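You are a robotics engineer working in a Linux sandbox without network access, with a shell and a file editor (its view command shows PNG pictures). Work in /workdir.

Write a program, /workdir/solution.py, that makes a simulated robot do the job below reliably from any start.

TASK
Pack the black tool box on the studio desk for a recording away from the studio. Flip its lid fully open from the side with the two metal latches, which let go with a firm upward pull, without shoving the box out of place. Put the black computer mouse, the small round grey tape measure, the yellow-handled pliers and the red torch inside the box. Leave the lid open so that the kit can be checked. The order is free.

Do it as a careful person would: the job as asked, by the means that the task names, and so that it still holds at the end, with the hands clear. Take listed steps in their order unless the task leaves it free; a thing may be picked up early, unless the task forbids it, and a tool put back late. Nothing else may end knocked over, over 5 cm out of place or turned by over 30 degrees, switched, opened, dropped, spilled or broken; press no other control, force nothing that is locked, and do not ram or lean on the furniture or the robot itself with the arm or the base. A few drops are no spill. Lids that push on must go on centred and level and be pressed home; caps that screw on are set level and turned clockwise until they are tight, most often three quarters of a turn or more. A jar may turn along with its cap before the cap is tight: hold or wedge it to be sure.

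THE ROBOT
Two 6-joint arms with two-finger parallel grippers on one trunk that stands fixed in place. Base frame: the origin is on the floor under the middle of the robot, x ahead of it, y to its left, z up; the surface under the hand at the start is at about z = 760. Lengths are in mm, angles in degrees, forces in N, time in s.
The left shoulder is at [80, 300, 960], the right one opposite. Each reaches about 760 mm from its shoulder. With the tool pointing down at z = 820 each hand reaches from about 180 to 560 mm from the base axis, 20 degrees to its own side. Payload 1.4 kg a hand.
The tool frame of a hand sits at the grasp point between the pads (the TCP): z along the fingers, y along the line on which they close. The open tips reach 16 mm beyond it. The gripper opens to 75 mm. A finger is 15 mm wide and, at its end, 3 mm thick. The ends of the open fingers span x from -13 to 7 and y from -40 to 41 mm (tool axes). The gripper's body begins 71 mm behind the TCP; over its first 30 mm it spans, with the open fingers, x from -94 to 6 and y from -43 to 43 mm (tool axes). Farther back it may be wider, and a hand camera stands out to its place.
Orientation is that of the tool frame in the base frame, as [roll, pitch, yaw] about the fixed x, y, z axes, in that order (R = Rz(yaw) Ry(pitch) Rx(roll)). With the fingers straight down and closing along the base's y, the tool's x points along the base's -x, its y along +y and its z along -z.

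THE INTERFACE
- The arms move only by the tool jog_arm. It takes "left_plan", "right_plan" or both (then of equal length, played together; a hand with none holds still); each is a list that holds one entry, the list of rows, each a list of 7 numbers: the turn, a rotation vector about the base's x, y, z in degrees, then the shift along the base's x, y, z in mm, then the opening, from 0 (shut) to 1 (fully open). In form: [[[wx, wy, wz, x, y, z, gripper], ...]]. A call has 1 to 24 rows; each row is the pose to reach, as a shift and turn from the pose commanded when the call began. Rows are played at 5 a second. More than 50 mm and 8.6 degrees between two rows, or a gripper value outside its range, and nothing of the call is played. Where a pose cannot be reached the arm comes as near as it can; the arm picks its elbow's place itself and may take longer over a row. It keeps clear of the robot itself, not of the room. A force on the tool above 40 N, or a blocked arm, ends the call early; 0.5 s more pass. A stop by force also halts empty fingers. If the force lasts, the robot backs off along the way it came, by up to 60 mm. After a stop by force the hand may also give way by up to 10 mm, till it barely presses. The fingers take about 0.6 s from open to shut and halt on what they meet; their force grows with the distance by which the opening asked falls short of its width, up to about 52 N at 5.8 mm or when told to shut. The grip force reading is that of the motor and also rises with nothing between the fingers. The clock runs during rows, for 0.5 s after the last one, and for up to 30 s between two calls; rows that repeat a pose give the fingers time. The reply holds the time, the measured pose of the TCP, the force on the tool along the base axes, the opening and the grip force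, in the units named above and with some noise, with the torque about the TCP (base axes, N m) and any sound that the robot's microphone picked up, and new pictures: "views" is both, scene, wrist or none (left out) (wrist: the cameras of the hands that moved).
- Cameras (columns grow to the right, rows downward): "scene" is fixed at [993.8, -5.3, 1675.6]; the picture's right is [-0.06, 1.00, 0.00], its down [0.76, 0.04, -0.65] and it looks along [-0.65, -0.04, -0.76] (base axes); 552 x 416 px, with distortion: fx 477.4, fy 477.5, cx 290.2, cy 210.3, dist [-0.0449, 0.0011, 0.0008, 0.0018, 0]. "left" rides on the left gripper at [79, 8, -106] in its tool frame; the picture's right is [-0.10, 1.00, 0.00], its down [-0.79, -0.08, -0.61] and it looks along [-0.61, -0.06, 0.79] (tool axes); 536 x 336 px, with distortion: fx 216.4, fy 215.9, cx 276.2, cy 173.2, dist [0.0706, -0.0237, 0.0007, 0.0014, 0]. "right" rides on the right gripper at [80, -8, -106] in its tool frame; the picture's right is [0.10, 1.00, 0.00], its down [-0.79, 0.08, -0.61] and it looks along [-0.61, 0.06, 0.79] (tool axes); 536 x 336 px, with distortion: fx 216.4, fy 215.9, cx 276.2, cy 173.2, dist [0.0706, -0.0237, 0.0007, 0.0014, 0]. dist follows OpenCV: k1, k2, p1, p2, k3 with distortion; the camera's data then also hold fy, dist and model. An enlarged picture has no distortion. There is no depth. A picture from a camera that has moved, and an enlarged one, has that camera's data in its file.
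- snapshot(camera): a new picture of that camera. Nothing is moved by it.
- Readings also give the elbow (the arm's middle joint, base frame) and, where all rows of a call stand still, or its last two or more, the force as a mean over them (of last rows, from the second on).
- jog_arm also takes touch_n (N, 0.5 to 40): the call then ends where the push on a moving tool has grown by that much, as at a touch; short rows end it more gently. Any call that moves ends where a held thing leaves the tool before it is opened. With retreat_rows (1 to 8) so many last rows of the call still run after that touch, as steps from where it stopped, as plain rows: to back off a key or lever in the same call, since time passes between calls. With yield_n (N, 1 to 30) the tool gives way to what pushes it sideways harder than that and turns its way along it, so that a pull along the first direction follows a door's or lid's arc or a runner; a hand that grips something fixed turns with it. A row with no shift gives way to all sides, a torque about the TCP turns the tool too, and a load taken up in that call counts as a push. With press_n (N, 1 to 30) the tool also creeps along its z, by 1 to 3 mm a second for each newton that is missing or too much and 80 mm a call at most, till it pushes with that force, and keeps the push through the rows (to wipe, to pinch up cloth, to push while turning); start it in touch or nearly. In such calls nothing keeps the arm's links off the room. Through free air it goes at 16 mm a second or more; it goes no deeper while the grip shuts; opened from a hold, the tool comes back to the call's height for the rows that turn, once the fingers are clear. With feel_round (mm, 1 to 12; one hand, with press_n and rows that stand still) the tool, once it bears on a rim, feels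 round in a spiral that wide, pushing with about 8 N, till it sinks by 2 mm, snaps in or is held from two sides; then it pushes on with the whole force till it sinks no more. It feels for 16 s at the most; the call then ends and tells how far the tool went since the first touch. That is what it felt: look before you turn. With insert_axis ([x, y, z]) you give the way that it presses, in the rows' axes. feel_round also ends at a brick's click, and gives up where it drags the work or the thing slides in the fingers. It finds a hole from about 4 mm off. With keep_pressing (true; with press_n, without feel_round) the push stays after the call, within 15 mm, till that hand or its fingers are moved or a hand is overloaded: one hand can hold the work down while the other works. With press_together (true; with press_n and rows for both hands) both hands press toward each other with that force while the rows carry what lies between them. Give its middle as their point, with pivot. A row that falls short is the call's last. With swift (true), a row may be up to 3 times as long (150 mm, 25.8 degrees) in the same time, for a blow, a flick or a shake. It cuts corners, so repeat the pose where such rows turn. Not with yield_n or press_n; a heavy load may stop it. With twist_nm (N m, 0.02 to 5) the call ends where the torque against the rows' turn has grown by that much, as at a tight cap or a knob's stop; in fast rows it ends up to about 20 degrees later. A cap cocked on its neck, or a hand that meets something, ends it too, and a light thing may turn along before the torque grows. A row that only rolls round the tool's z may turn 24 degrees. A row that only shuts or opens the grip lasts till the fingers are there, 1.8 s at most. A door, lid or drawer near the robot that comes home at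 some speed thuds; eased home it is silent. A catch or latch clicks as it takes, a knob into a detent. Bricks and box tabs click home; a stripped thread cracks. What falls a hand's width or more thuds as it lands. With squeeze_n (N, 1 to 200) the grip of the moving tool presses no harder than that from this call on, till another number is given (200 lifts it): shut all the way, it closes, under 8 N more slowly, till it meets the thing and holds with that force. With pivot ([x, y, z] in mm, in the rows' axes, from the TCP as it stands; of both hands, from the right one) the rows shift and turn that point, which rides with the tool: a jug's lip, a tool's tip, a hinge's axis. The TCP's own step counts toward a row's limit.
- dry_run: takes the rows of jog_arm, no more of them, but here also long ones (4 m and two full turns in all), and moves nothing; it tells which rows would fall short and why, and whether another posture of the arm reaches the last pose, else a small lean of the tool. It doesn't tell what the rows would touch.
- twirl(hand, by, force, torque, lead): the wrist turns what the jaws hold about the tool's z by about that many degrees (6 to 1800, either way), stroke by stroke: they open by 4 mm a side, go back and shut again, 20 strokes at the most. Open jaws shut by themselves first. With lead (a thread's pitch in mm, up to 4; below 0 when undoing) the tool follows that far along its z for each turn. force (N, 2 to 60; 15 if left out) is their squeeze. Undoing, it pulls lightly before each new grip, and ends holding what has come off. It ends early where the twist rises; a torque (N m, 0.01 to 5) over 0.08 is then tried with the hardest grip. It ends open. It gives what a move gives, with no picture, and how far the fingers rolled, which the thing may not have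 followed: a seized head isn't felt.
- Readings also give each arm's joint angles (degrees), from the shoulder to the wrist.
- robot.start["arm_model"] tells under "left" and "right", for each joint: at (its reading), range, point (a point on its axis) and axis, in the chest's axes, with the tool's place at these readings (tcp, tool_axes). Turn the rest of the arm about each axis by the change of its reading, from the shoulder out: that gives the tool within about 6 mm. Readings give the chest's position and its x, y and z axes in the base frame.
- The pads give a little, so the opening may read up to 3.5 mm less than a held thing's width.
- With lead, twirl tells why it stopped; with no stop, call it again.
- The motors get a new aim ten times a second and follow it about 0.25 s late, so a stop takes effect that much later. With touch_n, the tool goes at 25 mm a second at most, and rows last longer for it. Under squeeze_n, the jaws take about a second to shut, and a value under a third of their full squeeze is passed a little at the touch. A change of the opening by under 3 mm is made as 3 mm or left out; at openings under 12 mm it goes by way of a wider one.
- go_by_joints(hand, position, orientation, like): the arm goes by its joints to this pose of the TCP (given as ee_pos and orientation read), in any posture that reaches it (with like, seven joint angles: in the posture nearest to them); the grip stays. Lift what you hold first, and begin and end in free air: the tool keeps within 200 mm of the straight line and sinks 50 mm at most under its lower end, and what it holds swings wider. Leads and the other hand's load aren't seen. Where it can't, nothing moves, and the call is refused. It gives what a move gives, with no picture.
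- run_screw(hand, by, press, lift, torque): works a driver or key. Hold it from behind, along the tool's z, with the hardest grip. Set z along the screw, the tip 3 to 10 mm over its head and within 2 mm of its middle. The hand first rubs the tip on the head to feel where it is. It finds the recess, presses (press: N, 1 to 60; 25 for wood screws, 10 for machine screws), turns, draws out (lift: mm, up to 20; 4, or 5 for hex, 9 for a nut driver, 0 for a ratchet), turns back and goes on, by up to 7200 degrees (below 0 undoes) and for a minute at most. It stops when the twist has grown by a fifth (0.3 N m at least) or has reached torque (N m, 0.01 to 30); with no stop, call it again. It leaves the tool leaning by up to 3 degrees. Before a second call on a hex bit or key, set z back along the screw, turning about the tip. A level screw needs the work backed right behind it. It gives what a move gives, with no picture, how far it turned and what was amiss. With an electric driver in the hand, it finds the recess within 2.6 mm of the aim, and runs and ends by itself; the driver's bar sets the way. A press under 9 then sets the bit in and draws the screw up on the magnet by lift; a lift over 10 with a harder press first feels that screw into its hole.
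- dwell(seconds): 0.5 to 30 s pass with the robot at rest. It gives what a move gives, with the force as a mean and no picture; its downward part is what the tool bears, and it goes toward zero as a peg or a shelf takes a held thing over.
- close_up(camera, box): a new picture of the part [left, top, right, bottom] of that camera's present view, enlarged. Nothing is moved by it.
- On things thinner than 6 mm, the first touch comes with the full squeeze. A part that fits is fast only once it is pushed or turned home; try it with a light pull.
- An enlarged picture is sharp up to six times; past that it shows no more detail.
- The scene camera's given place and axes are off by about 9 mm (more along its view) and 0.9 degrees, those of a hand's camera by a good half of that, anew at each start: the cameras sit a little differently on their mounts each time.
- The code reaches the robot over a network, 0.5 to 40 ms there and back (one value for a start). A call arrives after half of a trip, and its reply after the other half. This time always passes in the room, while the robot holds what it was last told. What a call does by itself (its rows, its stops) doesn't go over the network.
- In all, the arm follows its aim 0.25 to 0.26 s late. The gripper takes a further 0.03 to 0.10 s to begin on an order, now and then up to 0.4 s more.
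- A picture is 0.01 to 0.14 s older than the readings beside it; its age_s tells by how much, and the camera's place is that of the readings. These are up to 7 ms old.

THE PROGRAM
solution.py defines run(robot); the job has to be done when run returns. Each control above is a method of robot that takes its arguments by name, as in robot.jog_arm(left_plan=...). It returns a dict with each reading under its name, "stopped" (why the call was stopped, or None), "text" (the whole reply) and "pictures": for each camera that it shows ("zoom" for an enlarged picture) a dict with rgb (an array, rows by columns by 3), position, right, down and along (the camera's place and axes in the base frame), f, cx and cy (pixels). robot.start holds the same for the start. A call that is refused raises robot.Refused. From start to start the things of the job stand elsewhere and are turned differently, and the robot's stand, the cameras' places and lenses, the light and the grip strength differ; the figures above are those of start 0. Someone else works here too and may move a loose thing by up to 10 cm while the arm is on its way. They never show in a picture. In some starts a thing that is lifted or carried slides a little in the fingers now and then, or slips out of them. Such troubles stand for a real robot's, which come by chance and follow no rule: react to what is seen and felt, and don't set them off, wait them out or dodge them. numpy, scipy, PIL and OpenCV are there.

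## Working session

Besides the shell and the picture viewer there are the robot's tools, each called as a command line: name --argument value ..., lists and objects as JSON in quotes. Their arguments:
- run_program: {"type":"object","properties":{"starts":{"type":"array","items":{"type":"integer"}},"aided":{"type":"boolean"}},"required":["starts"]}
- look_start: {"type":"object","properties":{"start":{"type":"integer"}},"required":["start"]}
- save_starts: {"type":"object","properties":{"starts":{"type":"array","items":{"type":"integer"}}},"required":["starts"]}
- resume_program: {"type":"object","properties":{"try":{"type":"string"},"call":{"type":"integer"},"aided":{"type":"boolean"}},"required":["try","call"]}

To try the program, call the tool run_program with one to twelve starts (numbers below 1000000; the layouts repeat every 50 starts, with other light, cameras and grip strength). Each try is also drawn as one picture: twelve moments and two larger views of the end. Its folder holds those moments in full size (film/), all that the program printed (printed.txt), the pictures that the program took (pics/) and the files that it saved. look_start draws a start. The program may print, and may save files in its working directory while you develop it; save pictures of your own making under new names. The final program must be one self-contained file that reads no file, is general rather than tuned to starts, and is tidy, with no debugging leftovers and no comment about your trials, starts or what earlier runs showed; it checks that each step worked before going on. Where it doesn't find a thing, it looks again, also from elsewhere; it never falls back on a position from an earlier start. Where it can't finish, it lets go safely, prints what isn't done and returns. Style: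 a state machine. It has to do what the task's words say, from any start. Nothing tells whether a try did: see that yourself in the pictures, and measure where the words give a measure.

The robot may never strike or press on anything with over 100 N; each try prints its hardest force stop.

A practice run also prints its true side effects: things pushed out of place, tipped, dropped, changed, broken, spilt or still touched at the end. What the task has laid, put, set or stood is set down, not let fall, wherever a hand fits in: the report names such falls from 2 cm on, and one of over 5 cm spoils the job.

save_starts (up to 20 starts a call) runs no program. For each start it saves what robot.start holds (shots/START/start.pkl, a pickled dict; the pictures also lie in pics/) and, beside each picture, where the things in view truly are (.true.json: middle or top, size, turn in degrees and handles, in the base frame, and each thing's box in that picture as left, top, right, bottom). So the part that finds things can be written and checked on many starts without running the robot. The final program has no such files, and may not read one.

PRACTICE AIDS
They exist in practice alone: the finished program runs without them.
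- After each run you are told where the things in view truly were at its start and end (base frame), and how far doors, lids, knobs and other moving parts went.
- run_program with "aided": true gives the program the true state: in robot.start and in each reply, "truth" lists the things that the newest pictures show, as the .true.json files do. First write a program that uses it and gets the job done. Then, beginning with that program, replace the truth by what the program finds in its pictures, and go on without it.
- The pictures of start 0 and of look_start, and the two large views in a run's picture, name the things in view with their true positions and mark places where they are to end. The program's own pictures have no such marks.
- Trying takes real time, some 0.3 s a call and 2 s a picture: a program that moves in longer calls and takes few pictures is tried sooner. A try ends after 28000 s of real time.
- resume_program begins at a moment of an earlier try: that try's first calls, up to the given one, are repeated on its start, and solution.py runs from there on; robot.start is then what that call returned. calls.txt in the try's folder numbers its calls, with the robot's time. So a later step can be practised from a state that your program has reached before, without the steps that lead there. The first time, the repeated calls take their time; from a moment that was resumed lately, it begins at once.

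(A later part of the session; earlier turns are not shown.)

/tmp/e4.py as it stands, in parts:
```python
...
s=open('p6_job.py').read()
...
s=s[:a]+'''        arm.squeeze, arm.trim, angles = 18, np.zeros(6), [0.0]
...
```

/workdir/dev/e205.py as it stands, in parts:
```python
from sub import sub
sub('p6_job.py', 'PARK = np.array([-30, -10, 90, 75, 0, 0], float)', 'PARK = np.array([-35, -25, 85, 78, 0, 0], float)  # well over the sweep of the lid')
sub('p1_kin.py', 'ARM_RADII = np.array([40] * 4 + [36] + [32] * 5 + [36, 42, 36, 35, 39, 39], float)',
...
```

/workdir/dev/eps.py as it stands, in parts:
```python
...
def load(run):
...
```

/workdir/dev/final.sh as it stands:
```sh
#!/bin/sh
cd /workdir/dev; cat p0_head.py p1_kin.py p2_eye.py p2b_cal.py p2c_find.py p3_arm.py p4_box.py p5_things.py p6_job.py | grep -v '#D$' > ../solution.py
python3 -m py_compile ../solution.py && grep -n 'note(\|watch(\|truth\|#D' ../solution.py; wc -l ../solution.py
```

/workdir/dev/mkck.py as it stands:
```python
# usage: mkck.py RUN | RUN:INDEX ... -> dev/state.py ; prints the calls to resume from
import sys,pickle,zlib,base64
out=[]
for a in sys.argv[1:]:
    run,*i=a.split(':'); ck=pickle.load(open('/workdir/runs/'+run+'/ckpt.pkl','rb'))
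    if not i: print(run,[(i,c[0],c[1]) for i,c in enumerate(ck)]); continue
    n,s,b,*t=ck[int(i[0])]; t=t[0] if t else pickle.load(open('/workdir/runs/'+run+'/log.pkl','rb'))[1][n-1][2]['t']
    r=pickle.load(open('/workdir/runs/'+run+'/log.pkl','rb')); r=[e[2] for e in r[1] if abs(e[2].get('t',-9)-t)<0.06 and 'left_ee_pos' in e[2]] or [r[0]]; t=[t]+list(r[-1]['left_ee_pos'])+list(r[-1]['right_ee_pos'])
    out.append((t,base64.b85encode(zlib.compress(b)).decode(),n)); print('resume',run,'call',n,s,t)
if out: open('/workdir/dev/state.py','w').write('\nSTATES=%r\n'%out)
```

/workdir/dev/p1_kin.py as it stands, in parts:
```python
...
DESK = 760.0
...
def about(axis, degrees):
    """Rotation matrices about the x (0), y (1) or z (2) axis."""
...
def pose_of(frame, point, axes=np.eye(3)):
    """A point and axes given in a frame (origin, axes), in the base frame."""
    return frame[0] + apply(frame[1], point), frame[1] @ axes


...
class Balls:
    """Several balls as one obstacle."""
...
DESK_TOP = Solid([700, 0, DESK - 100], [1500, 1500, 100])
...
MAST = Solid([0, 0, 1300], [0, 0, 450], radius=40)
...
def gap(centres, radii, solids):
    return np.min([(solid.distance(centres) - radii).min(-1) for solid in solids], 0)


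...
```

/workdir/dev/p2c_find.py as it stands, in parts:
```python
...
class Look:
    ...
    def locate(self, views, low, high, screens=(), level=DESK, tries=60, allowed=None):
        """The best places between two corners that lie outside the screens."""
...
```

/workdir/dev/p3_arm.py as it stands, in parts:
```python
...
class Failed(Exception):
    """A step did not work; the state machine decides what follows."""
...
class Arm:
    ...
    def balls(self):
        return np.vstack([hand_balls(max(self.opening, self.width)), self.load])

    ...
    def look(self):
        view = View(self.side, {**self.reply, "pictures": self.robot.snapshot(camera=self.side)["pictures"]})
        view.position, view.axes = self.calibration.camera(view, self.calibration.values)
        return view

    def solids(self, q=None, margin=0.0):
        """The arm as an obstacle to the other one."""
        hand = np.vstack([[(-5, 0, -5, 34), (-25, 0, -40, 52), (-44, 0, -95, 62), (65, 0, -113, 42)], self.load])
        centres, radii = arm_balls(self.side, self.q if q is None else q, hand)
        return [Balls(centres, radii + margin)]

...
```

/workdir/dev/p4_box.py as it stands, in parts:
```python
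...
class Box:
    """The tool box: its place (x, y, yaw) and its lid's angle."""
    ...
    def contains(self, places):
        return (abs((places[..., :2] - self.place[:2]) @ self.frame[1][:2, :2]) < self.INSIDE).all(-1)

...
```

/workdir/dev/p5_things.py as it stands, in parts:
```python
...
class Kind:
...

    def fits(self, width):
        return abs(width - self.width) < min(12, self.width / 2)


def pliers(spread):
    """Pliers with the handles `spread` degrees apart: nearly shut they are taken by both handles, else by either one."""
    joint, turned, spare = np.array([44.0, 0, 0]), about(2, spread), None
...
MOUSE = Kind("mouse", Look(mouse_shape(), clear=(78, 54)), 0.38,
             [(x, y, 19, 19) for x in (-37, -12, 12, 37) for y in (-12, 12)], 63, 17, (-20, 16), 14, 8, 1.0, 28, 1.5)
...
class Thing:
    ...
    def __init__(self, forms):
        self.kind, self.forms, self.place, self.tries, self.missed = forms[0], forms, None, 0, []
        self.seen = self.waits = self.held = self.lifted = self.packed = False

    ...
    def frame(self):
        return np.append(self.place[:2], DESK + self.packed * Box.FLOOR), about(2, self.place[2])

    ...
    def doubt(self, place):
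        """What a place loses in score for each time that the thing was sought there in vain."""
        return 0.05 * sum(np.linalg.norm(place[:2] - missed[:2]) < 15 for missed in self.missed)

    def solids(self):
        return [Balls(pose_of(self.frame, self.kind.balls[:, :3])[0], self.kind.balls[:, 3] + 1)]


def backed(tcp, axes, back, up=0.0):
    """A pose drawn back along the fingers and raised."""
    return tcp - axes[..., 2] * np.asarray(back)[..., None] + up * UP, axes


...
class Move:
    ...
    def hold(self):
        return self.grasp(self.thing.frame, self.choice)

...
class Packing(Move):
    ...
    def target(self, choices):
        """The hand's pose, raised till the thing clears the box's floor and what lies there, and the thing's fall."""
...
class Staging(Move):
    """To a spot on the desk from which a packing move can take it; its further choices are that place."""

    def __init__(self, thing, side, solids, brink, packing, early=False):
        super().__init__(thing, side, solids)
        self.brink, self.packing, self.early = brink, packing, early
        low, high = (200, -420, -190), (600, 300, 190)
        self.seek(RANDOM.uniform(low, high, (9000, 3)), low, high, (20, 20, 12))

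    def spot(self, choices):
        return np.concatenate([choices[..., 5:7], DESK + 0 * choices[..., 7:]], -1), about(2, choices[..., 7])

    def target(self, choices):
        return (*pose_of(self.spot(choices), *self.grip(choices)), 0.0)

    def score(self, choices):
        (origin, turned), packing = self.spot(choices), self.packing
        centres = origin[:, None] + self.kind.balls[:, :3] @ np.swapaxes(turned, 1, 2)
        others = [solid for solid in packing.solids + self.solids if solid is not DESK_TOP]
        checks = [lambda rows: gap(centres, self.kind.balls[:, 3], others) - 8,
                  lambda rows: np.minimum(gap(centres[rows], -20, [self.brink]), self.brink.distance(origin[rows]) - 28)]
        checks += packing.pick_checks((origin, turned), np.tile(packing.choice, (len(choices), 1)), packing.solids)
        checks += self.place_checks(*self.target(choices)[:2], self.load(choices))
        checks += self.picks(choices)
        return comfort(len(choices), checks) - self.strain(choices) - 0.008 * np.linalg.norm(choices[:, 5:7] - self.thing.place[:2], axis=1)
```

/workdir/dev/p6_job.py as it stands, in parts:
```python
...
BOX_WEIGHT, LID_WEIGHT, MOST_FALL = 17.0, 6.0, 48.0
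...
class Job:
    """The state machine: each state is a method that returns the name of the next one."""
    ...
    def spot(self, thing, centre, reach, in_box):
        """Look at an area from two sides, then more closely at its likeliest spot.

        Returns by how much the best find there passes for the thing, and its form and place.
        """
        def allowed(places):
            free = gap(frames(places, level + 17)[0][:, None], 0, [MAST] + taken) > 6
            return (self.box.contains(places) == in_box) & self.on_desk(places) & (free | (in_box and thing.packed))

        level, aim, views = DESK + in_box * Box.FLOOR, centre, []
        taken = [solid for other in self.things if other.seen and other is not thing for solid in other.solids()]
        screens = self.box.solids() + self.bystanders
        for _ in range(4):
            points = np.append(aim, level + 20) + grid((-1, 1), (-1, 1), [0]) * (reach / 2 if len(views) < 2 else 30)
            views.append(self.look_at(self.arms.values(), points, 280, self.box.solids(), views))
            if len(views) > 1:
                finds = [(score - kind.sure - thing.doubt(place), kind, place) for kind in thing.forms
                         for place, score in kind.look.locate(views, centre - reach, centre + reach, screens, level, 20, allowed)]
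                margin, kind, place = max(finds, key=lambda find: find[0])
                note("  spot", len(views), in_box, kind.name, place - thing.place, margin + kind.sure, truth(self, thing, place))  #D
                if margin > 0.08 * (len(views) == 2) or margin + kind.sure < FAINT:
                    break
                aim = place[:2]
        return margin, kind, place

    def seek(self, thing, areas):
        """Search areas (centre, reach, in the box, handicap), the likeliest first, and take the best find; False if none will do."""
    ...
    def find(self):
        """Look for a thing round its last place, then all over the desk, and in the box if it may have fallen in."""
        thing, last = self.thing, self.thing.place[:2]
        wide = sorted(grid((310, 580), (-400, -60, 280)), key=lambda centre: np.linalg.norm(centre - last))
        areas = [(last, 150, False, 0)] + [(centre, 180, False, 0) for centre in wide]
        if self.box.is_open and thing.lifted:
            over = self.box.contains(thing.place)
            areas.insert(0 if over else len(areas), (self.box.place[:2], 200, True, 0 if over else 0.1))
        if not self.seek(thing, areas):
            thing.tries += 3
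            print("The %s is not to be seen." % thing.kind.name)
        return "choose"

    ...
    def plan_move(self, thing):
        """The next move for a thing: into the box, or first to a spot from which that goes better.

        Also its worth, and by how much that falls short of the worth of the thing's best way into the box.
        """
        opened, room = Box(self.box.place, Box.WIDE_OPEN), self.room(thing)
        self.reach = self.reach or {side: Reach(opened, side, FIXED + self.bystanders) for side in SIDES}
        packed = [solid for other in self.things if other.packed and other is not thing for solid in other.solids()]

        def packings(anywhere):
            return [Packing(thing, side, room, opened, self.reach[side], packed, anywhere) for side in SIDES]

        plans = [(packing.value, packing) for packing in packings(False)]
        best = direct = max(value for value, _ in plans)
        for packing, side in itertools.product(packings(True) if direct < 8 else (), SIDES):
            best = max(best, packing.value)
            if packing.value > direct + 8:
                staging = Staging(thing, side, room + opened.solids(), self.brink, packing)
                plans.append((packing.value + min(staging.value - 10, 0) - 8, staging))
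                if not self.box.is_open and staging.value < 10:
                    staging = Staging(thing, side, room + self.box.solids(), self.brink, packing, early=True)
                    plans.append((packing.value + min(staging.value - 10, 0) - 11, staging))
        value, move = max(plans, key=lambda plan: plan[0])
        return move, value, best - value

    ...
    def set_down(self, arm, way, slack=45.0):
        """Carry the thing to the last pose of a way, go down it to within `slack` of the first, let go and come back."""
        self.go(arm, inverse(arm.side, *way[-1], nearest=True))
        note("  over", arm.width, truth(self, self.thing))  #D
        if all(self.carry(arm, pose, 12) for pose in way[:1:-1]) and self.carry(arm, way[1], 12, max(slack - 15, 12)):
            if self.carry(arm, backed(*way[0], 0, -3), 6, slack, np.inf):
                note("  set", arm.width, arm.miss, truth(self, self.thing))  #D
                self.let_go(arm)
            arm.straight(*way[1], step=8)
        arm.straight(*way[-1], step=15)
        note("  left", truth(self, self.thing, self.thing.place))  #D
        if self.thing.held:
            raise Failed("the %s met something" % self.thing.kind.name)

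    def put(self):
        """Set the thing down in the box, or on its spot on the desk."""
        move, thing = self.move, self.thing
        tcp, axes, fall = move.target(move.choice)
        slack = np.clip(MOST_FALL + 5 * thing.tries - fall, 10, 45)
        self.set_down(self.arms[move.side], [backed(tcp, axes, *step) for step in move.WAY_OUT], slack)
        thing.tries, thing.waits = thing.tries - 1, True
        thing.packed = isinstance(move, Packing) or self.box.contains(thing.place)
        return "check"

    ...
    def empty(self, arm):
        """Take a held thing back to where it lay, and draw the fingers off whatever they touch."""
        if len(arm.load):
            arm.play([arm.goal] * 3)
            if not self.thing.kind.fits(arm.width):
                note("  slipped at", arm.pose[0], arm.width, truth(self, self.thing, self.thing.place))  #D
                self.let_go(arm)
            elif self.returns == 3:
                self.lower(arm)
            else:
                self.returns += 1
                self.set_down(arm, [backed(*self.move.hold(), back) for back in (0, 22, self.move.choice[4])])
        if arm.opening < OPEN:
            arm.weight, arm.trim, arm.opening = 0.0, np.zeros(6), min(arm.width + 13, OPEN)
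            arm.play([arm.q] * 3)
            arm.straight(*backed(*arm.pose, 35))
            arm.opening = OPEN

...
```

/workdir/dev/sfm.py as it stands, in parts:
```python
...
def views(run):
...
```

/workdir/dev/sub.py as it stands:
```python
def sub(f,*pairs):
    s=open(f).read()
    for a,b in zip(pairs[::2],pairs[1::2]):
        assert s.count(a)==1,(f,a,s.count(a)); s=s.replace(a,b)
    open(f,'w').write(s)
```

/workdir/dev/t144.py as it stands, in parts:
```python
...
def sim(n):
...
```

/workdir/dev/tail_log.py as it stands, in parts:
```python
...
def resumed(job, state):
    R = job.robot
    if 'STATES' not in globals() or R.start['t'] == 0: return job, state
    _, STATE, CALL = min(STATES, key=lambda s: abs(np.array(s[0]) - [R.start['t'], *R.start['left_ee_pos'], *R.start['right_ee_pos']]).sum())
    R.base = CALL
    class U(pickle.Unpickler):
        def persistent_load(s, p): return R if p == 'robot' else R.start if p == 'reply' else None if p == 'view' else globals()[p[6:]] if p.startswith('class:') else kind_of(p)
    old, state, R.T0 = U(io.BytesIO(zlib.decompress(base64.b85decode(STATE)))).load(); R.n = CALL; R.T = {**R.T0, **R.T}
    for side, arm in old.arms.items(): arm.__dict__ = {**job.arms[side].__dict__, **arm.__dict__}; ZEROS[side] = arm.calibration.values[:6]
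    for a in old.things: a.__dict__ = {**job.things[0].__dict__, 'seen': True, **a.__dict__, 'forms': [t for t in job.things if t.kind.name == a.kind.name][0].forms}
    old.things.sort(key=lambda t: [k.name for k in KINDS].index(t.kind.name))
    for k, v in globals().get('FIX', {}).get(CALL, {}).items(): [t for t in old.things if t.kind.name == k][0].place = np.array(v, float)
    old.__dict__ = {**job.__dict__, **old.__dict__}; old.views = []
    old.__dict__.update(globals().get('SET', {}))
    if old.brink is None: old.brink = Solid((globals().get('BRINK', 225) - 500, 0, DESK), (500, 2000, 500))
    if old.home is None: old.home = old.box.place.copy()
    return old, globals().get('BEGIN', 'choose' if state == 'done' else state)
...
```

View /workdir/runs/076_start83/film.png

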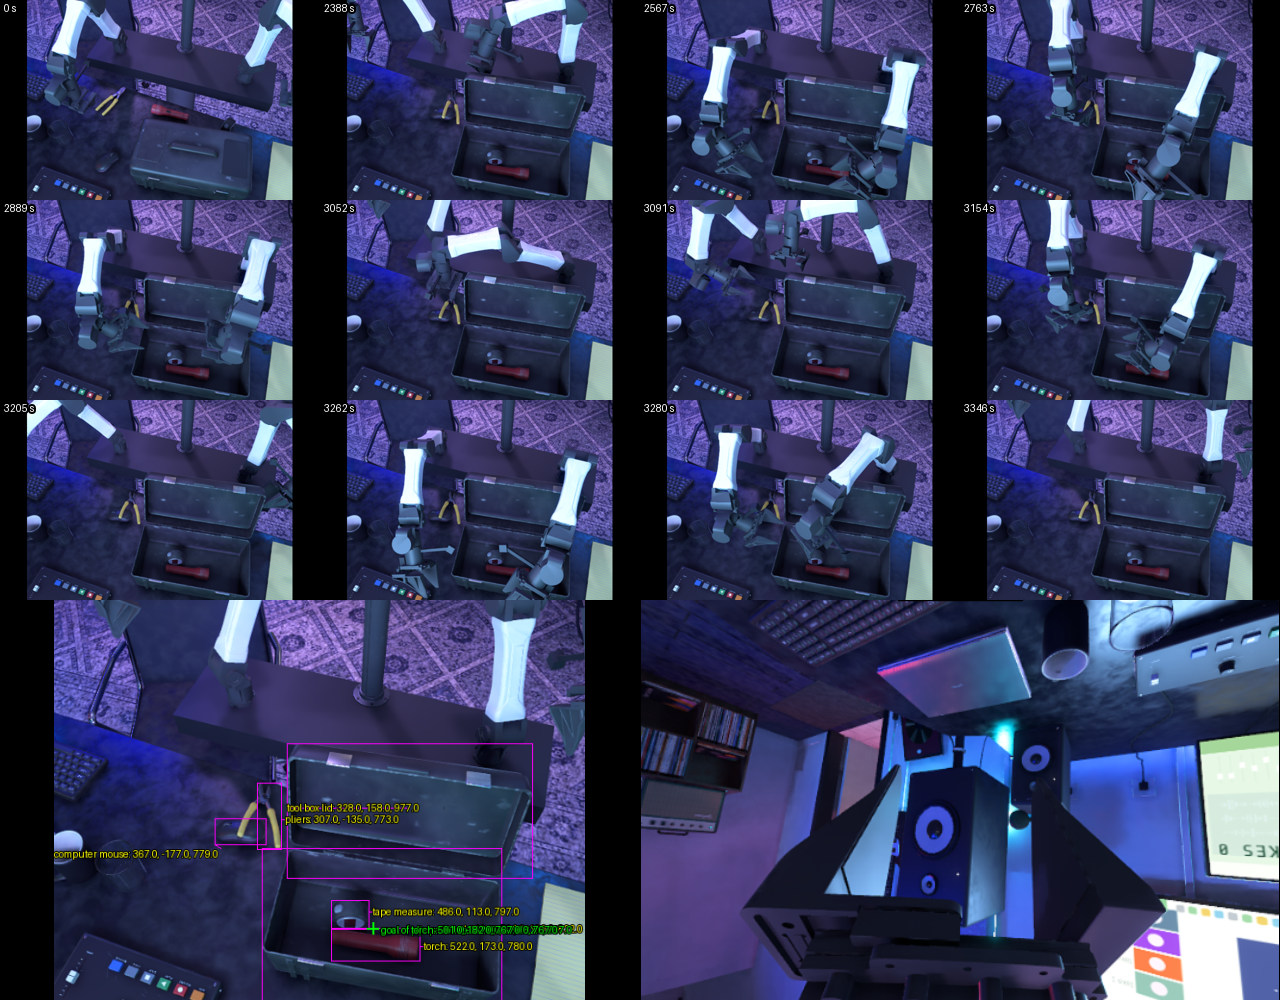

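```bash
cd /workdir/dev; cat > t148.py <<'EOF'
from eps import *
import cv2
E=load('076_start83'); g=[e for e in E if e['ck']==374]; J=g[0]['job']; views=[e['view'] for e in g]
print(len(views),[(t.kind.name,t.place,t.seen,t.packed,t.missed) for t in J.things])
th=J.things[2]; taken=[s for o in J.things if o.seen and o is not th for s in o.solids()]
for n in (2,3):
  for place,score in MOUSE.look.locate(views[:n],th.place[:2]-150,th.place[:2]+150,J.box.solids()+J.bystanders,DESK,20):
    c=pose_of((np.append(place[:2],DESK),about(2,place[2])),MOUSE.balls[:,:3])[0]
    print(n,place-th.place,round(score,2),gap(c[None],MOUSE.balls[:,3],taken))
ims=[np.clip(255*(v.rgb/255.)**.5,0,255).astype(np.uint8) for v in views]
h=[e['view'] for e in E if 360<e['call']<=374]
ims+=[np.clip(255*(v.rgb/255.)**.5,0,255).astype(np.uint8) for v in h[-2:]]
ims+=[0*ims[0]]*(6-len(ims))
cv2.imwrite('../view/v.png',np.vstack([np.hstack(ims[:3]),np.hstack(ims[3:6])])[...,::-1])
EOF
export OMP_NUM_THREADS=1 OPENBLAS_NUM_THREADS=1; python3 t148.py; grep -n "def gap" -A14 p1_kin.py; grep -n "class Balls" -A14 p1_kin.py; python3 mkck.py 076_start83 | head -40; cat state.py | cut -c1-80
```

```text
3 [('pliers', array([ 307.5, -239.3,  522.5]), np.True_, False, [array([ 309.4, -242.9,  524.1])]), ('torch', array([273.9,  33. , -83.5]), False, False, []), ('mouse', array([ 364.2, -160.3,  282.7]), False, np.False_, [array([ 364.2, -160.3,  282.7])]), ('tape measure', array([285.8, -96.8, 274. ]), np.True_, np.False_, [])]
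2 [ 1.5 -0.3 -3.2] 0.44 [9.7]
2 [-16.1 -95.3  67.1] 0.44 [-15.]
2 [ 153.6  -48.7 -250.5] 0.33 [68.2]
2 [  53.1   58.8 -147.3] 0.31 [62.1]
2 [95.4 65.1 49.1] 0.3 [100.8]
2 [ 104.2  -32.8 -221.6] 0.28 [30.3]
2 [ -63.2   95.5 -147.6] 0.27 [-20.9]
2 [  10.3   82.7 -279.1] 0.26 [17.6]
3 [ -21.   -93.6 -115.2] 0.44 [-15.5]
3 [ 2.2 -2.5  1.5] 0.42 [7.4]
3 [ 153.4  -48.9 -250.9] 0.33 [67.9]
3 [  53.    58.9 -147.4] 0.31 [62.]
3 [-142.7   42.7   -8.2] 0.3 [18.1]
3 [ -61.7 -141.7 -117. ] 0.28 [1.6]
3 [ 104.9  -32.8 -220.8] 0.28 [31.1]
3 [  10.3   82.4 -279. ] 0.26 [17.5]
253:def gap(centres, radii, solids):
254-    return np.min([(solid.distance(centres) - radii).min(-1) for solid in solids], 0)
255-
256-
257-def clearance(side, q, hand, solids):
258-    """Smallest gap in mm between the arm and the solids, or the hand and its own shoulder, for each posture."""
259-    centres, radii = arm_balls(side, np.nan_to_num(q), hand)
260-    shoulder = gap(centres[..., :len(hand), :], hand[:, 3], [Solid(arm_base(side), radius=66)])
261-    return np.where(np.isnan(q).any(-1), -99.0, np.minimum(gap(centres, radii, solids), shoulder))
262-
263-
264-def straddle(point, axes, opening, floor):
265-    """How far back along the fingers the TCP must stay from a point for their tips to clear a floor."""
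266-    tips = hand_balls(opening)[:8]
267-    lowest = (axes[..., 2, :] @ tips[:, :3].T - tips[:, 3]).min(-1)
214:class Balls:
215-    """Several balls as one obstacle."""
216-
217-    def __init__(self, centres, radii):
218-        self.centres, self.radii = centres, radii
219-
220-    def distance(self, points):
221-        squares = (points * points).sum(-1)[..., None] - 2 * points @ self.centres.T + (self.centres ** 2).sum(-1)
222-        return (np.sqrt(np.maximum(squares, 0)) - self.radii).min(-1)
223-
224-
225-DESK_TOP = Solid([700, 0, DESK - 100], [1500, 1500, 100])
226-CHEST = Solid([50, 0, 835], [128, 445, 40])
227-MAST = Solid([0, 0, 1300], [0, 0, 450], radius=40)
228-
076_start83 [(0, 0, 'survey'), (1, 46, 'find_latches'), (2, 49, 'choose'), (3, 50, 'choose'), (4, 51, 'choose'), (5, 52, 'choose'), (6, 53, 'pick'), (7, 67, 'put'), (8, 81, 'check'), (9, 90, 'choose'), (10, 91, 'unlatch'), (11, 131, 'recover'), (12, 143, 'choose'), (13, 144, 'unlatch'), (14, 185, 'recover'), (15, 196, 'choose'), (16, 197, 'unlatch'), (17, 230, 'choose'), (18, 231, 'open_lid'), (19, 261, 'choose'), (20, 262, 'pick'), (21, 273, 'find'), (22, 282, 'choose'), (23, 283, 'pick'), (24, 301, 'put'), (25, 302, 'recover'), (26, 322, 'choose'), (27, 323, 'pick'), (28, 342, 'put'), (29, 354, 'check'), (30, 360, 'choose'), (31, 361, 'pick'), (32, 374, 'find'), (33, 383, 'choose'), (34, 384, 'pick'), (35, 401, 'put'), (36, 417, 'check'), (37, 427, 'choose'), (38, 428, 'pick'), (39, 446, 'put'), (40, 459, 'check'), (41, 465, 'choose'), (42, 466, 'pick'), (43, 480, 'find'), (44, 573, 'choose'), (45, 574, 'pick'), (46, 580, 'find'), (47, 637, 'recover'), (48, 645, 'choose'), (49, 646, 'find'), (50, 653, 'choose'), (51, 654, 'pick'), (52, 671, 'put'), (53, 689, 'check'), (54, 695, 'choose'), (55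, 696, 'find'), (56, 792, 'choose'), (57, 793, 'pick'), (58, 800, 'find'), (59, 810, 'choose'), (60, 811, 'pick'), (61, 817, 'find'), (62, 826, 'choose'), (63, 827, 'pick'), (64, 834, 'find'), (65, 843, 'choose'), (66, 844, 'choose'), (67, 845, 'find'), (68, 924, 'choose'), (69, 925, 'choose'), (70, 926, 'find'), (71, 936, 'choose'), (72, 937, 'pick'), (73, 946, 'find'), (74, 1041, 'choose'), (75, 1042, 'pick'), (76, 1052, 'find'), (77, 1149, 'choose'), (78, 1150, 'find'), (79, 1160, 'choose'), (80, 1161, 'choose'), (81, 1162, 'find'), (82, 1172, 'choose'), (83, 1173, 'choose'), (84, 1174, 'find'), (85, 1184, 'choose'), (86, 1185, 'choose'), (87, 1186, 'find'), (88, 1193, 'choose'), (89, 1194, 'choose'), (90, 1195, 'find'), (91, 1290, 'choose'), (92, 1291, 'pick'), (93, 1306, 'recover'), (94, 1321, 'choose'), (95, 1322, 'find'), (96, 1330, 'choose'), (97, 1331, 'choose'), (98, 1332, 'find'), (99, 1341, 'choose'), (100, 1342, 'pick'), (101, 1350, 'find'), (102, 1447, 'choose'), (103, 1448, 'find'), (104, 1455, 'choose'), (105, 1456, 'choose'), (106, 1457, 'finish'), (107, 1466, 'done')]
VERBOSE=1; DEV_PATIENCE=8
```

View /workdir/view/v.png

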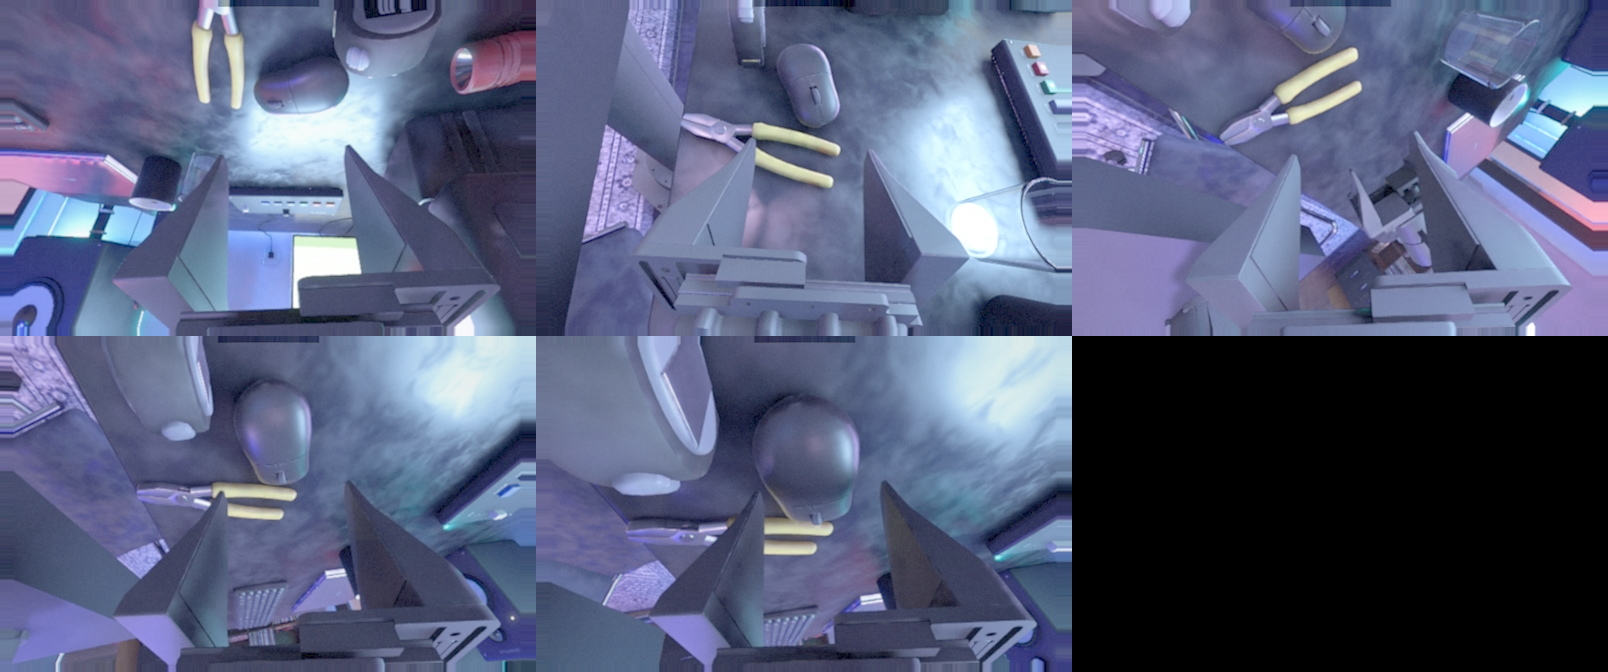

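```bash
cd /workdir/dev; cat > /tmp/e1.py <<'EOF'
import sys; sys.path.insert(0,'.')
from sub import sub
sub('p5_things.py',
"""        self.kind, self.forms, self.place, self.tries, self.missed = forms[0], forms, None, 0, []
""", """        self.kind, self.forms, self.place, self.tries = forms[0], forms, None, 0
        self.missed, self.blocked = [], []
""",
"""    def fits(self, width):
        return abs(width - self.width) < min(12, self.width / 2)
""", """    def fits(self, width):
        return abs(width - self.width) < min(12, self.width / 2)

    def solid(self, place, level=DESK):
        return Balls(pose_of((np.append(place[:2], level), about(2, place[2])), self.balls[:, :3])[0], self.balls[:, 3] + 1)
""",
"""        return [Balls(pose_of(self.frame, self.kind.balls[:, :3])[0], self.kind.balls[:, 3] + 1)]
""", """        return [self.kind.solid(self.place, self.frame[0][2])]
""",
'''    """To a spot on the desk from which a packing move can take it; its further choices are that place."""

    def __init__(self, thing, side, solids, brink, packing, early=False):
        super().__init__(thing, side, solids)
        self.brink, self.packing, self.early = brink, packing, early
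''', '''    """To a spot on the desk, off the doubtful ones, from which a packing move can take it; its further choices are that place."""

    def __init__(self, thing, side, solids, doubtful, brink, packing, early=False):
        super().__init__(thing, side, solids)
        self.doubtful, self.brink, self.packing, self.early = doubtful, brink, packing, early
''',
"""        others = [solid for solid in packing.solids + self.solids if solid is not DESK_TOP]
""", """        others = [solid for solid in packing.solids + self.solids + self.doubtful if solid is not DESK_TOP]
""")
sub('p6_job.py',
"""        level, aim, views = DESK + in_box * Box.FLOOR, centre, []
""", """        def doubt(kind, place):
            own_bulk = kind.solid(place)
            return thing.doubt(place) + 0.12 * (not in_box and gap(own_bulk.centres, own_bulk.radii, [MAST] + taken) < -8)

        level, aim, views = DESK + in_box * Box.FLOOR, centre, []
""",
"""                finds = [(score - kind.sure - thing.doubt(place), kind, place) for kind in thing.forms
""", """                finds = [(score - kind.sure - doubt(kind, place), kind, place) for kind in thing.forms
""",
'''        """Look for a thing round its last place, then all over the desk, and in the box if it may have fallen in."""
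''', '''        """Look for a thing round its last place, then all over the desk, and in the box if it may have fallen in.

        Where it shows nowhere else, a fainter likeness at its last place will do: it may lie askew there.
        """
''',
"""        if not self.seek(thing, areas):
""", """        if not (self.seek(thing, areas) or self.seek(thing, [(last, 60, False, -0.12)])):
""",
"""
        def packings(anywhere):
""", """        doubtful = [other.kind.solid(place) for other in self.things if not other.packed
                    for place in (other.blocked if other is thing else other.missed)]

        def packings(anywhere):
""",
"Staging(thing, side, room + opened.solids(), self.brink, packing)", "Staging(thing, side, room + opened.solids(), doubtful, self.brink, packing)",
"Staging(thing, side, room + self.box.solids(), self.brink, packing, early=True)", "Staging(thing, side, room + self.box.solids(), doubtful, self.brink, packing, early=True)",
'''        """Set the thing down in the box, or on its spot on the desk."""
        move, thing = self.move, self.thing
        tcp, axes, fall = move.target(move.choice)
        slack = np.clip(MOST_FALL + 5 * thing.tries - fall, 10, 45)
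        self.set_down(self.arms[move.side], [backed(tcp, axes, *step) for step in move.WAY_OUT], slack)
        thing.tries, thing.waits = thing.tries - 1, True
        thing.packed = isinstance(move, Packing) or self.box.contains(thing.place)
''', '''        """Set the thing down in the box, where it may lie on others, or on its spot on the desk, where it may not."""
        move, thing, packing = self.move, self.thing, isinstance(self.move, Packing)
        tcp, axes, fall = move.target(move.choice)
        slack = np.clip(MOST_FALL + 5 * thing.tries - fall, 10, 45) if packing else 14 + 2 * thing.tries
        if not self.set_down(self.arms[move.side], [backed(tcp, axes, *step) for step in move.WAY_OUT], slack):
            thing.blocked += [] if packing else [move.choice[5:]]
            raise Failed("the %s met something" % thing.kind.name)
        thing.tries, thing.waits, thing.packed = thing.tries - 1, True, packing or self.box.contains(thing.place)
''',
'''        """Carry the thing to the last pose of a way, go down it to within `slack` of the first, let go and come back."""
''', '''        """Carry the thing to the last pose of a way, go down it to within `slack` of the first, let go and come back.

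        False if the thing was held up sooner and is still in the hand.
        """
''',
"""        if self.thing.held:
            raise Failed("the %s met something" % self.thing.kind.name)
""", """        return not self.thing.held
""",
"""                self.set_down(arm, [backed(*self.move.hold(), back) for back in (0, 22, self.move.choice[4])])
""", """                if not self.set_down(arm, [backed(*self.move.hold(), back) for back in (0, 22, self.move.choice[4])]):
                    raise Failed("the %s cannot be put back" % self.thing.kind.name)
""")
EOF
python3 /tmp/e1.py; grep -n "def pose_of" -A8 p1_kin.py; sed -n '/def spot/,/# -- the lid/p' p6_job.py; grep -n "Staging(" *.py | grep -v "^p[56]" | head -3
sed -i "s/a.__dict__ = {\*\*job.things\[0\].__dict__, 'seen': True,/a.__dict__ = {**job.things[0].__dict__, 'seen': True, 'blocked': [],/" tail_log.py; grep -c "'blocked'" tail_log.py
```

```text
67:def pose_of(frame, point, axes=np.eye(3)):
68-    """A point and axes given in a frame (origin, axes), in the base frame."""
69-    return frame[0] + apply(frame[1], point), frame[1] @ axes
70-
71-
72-def relative(frame):
73-    """The base frame as seen from a frame."""
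74-    return -frame[0] @ frame[1], frame[1].T
75-
    def spot(self, thing, centre, reach, in_box):
        """Look at an area from two sides, then more closely at its likeliest spot.

        Returns by how much the best find there passes for the thing, and its form and place.
        """
        def allowed(places):
            free = gap(frames(places, level + 17)[0][:, None], 0, [MAST] + taken) > 6
            return (self.box.contains(places) == in_box) & self.on_desk(places) & (free | (in_box and thing.packed))

        def doubt(kind, place):
            own_bulk = kind.solid(place)
            return thing.doubt(place) + 0.12 * (not in_box and gap(own_bulk.centres, own_bulk.radii, [MAST] + taken) < -8)

        level, aim, views = DESK + in_box * Box.FLOOR, centre, []
        taken = [solid for other in self.things if other.seen and other is not thing for solid in other.solids()]
        screens = self.box.solids() + self.bystanders
        for _ in range(4):
            points = np.append(aim, level + 20) + grid((-1, 1), (-1, 1), [0]) * (reach / 2 if len(views) < 2 else 30)
            views.append(self.look_at(self.arms.values(), points, 280, self.box.solids(), views))
            if len(views) > 1:
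                finds = [(score - kind.sure - doubt(kind, place), kind, place) for kind in thing.forms
                         for place, score in kind.look.locate(views, centre - reach, centre + reach, screens, level, 20, allowed)]
                margin, kind, place = max(finds, key=lambda find: find[0])
                note("  spot", len(views), in_box, kind.name, place - thing.place, margin + kind.sure, truth(self, thing, place))  #D
                if margin > 0.08 * (len(views) == 2) or margin + kind.sure < FAINT:
                    break
                aim = place[:2]
        return margin, kind, place

    def seek(self, thing, areas):
        """Search areas (centre, reach, in the box, handicap), the likeliest first, and take the best find; False if none will do."""
        finds = []
        for centre, reach, in_box, handicap in areas:
            margin, kind, place = self.spot(thing, centre, reach, in_box)
            finds.append((margin - handicap, kind, place, in_box))
            if margin - handicap > 0.1 * (len(finds) > 1):
                break
        margin, kind, place, in_box = max(finds, key=lambda find: find[0])
        thing.seen = margin + thing.doubt(place) > 0
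        if thing.seen:
            thing.kind, thing.place, thing.packed = kind, place, in_box
        return thing.seen

    def find(self):
        """Look for a thing round its last place, then all over the desk, and in the box if it may have fallen in.

        Where it shows nowhere else, a fainter likeness at its last place will do: it may lie askew there.
        """
        thing, last = self.thing, self.thing.place[:2]
        wide = sorted(grid((310, 580), (-400, -60, 280)), key=lambda centre: np.linalg.norm(centre - last))
        areas = [(last, 150, False, 0)] + [(centre, 180, False, 0) for centre in wide]
        if self.box.is_open and thing.lifted:
            over = self.box.contains(thing.place)
            areas.insert(0 if over else len(areas), (self.box.place[:2], 200, True, 0 if over else 0.1))
        if not (self.seek(thing, areas) or self.seek(thing, [(last, 60, False, -0.12)])):
            thing.tries += 3
            print("The %s is not to be seen." % thing.kind.name)
        return "choose"

    # -- the lid
final_058.py:1344:class Staging(Move):
final_058.py:1739:                staging = Staging(thing, side, room + opened.solids(), self.brink, packing)
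final_058.py:1742:                    staging = Staging(thing, side, room + self.box.solids(), self.brink, packing, early=True)
1
```

```bash
cd /workdir/dev; cat > /tmp/e1.py <<'EOF'
import sys; sys.path.insert(0,'.')
from sub import sub
sub('p6_job.py',
"""        if self.box.is_open and thing.lifted:
            over = self.box.contains(thing.place)
            areas.insert(0 if over else len(areas), (self.box.place[:2], 200, True, 0 if over else 0.1))
        if not (self.seek(thing, areas) or self.seek(thing, [(last, 60, False, -0.12)])):
            thing.tries += 3
            print("The %s is not to be seen." % thing.kind.name)
""", """        may_be_inside = self.box.is_open and thing.lifted
        over = may_be_inside and self.box.contains(thing.place)
        if may_be_inside:
            areas.insert(0 if over else len(areas), (self.box.place[:2], 200, True, 0 if over else 0.1))
        if not self.seek(thing, areas):
            thing.tries += 2
            if not self.seek(thing, [(last, 70, over, -0.2 + 0.1 * over)]):
                print("The %s is not to be seen." % thing.kind.name)
""", """            own_bulk = kind.solid(place)
            return thing.doubt(place) + 0.12 * (not in_box and gap(own_bulk.centres, own_bulk.radii, [MAST] + taken) < -8)
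""", """            bulk = kind.solid(place)
            overlaps = not in_box and gap(bulk.centres, bulk.radii, [MAST] + taken) < -8
            return thing.doubt(place) + 0.12 * overlaps
""")
EOF
python3 /tmp/e1.py
cat > t149.py <<'EOF'
# replay of find() on logged views
from eps import *
E=load('076_start83')
for ck,idx in ((374,2),(480,0)):
    g=[e for e in E if e['ck']==ck]; J=g[0]['job']; J.robot=type('R',(),{'aided':False})()
    for t in J.things: t.blocked=[]
    views=[e['view'] for e in g]; it=iter(views+views[:3]*9)
    if ck==480:
        J.things[2].place=np.array([364.2,-160.3,282.7]); calls=[0]; sp=Job.spot
        def spot(s,thing,centre,reach,in_box):
            global it
            it=iter(views[:3]*2)
            return sp(s,thing,centre,reach,in_box) if reach<160 else (-0.2,thing.kind,thing.place*0)
        Job.spot=spot
    Job.look_at=lambda s,*a: next(it)
    J.thing=J.things[idx]; print(J.find(),J.thing.kind.name,J.thing.place,J.thing.seen,J.thing.tries,J.thing.packed)
EOF
export OMP_NUM_THREADS=1 OPENBLAS_NUM_THREADS=1
cat > t150.py <<'EOF'
# audit with a blocked first staging and a missed place
import sys; n=sys.argv[1]; sys.argv=sys.argv[:1]
exec(open('t144.py').read())
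_carry=Job.carry; cnt=[0]
def carry(s,arm,pose,step,slack=12.,tolerance=2.5):
    ok=_carry(s,arm,pose,step,slack,tolerance)
    if tolerance==np.inf and isinstance(s.move,Staging):
        cnt[0]+=1; print('staging',s.thing.kind.name,s.move.choice[5:],slack,s.thing.blocked,flush=True)
        if cnt[0]==1: return False
    return ok
Job.carry=carry
sim(int(n))
EOF
(timeout 400 python3 t150.py 33 > /tmp/b.txt 2>&1 &); python3 t149.py; sleep 100; cat /tmp/b.txt
```

```text
  spot 2 False mouse [ 1.5 -0.3 -3.2] 0.39 
  spot 3 False mouse [ 2.2 -2.5  1.5] 0.37 
  spot 4 False mouse [   4.6   -2.9 -197.1] 0.41 
choose mouse [ 368.8 -163.3   85.6] True 0.5 False
  spot 2 False pliers [   9.7  111.4 -184.9] 0.27 
  spot 3 False pliers [ 13.9 124.  161.9] 0.28 
  spot 4 False pliers [ 14.1 123.7 161.6] 0.27 
  spot 2 False pliers [-8.7 47.4 15.2] 0.31 
  spot 3 False pliers [ 14.3 123.8 161.3] 0.28 
  spot 4 False pliers [ 13.7 123.9 161.9] 0.27 
The pliers is not to be seen.
choose pliers [ 332.9 -148.5  191. ] False 3.0 False
staging tape measure [ 273.6 -120.1 -135.7] 16.0 []
staging tape measure [ 273.6 -120.1 -135.7] 45.0 [array([ 273.6, -120.1, -135.7])]
staging tape measure [ 345.5 -133.7 -106.1] 18.0 [array([ 273.6, -120.1, -135.7])]
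```

```bash
cd /workdir/dev; sleep 45; cat /tmp/b.txt | cut -c1-250; ./final.sh; cp ../solution.py final_077.py; grep -n "#" ../solution.py | grep -v "^[0-9]*:\s*# -" | cut -c1-170; grep -n "open(\|pickle\|import " ../solution.py; python3 - <<'EOF'
import random
r=random.SystemRandom(); lay=r.sample(range(50),24); print([50*r.randrange(2,4000)+l for l in lay]); print(lay)
EOF
```

```text
staging tape measure [ 273.6 -120.1 -135.7] 16.0 []
staging tape measure [ 273.6 -120.1 -135.7] 45.0 [array([ 273.6, -120.1, -135.7])]
staging tape measure [ 345.5 -133.7 -106.1] 18.0 [array([ 273.6, -120.1, -135.7])]
staging pliers [ 254.1 -140.5   91.5] 16.0 []
staging mouse [ 260.3 -195.4   99. ] 16.0 []
2084 ../solution.py
125:# Joints: base yaw, shoulder, elbow, wrist pitch, wrist yaw, roll (degrees).
129:ZEROS = {side: np.zeros(6) for side in SIDES}  # true angles less readings, once calibrated
412:# A shape is a table of edge pieces: point, tangent, facing, rounding radius
413:# and the cosine down to which the piece faces the camera.
564:# A thing's frame has its origin on the surface under it and x along its length.
615:# The box's x runs along its hinge, its y from the latches to the hinge.
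1443:PARK = np.array([-35, -25, 85, 78, 0, 0], float)  # well over the sweep of the lid
9:import copy
10:import functools
11:import itertools
12:import re
14:import cv2
15:import numpy as np
16:from scipy.spatial.transform import Rotation
927:    def is_open(self):
[59926, 9612, 166594, 12614, 40454, 103617, 145403, 52849, 143059, 89948, 139900, 77924, 171627, 55233, 46043, 100306, 111042, 74437, 120513, 105191, 16272, 79740, 163495, 184125]
[26, 12, 44, 14, 4, 17, 3, 49, 9, 48, 0, 24, 27, 33, 43, 6, 42, 37, 13, 41, 22, 40, 45, 25]
```

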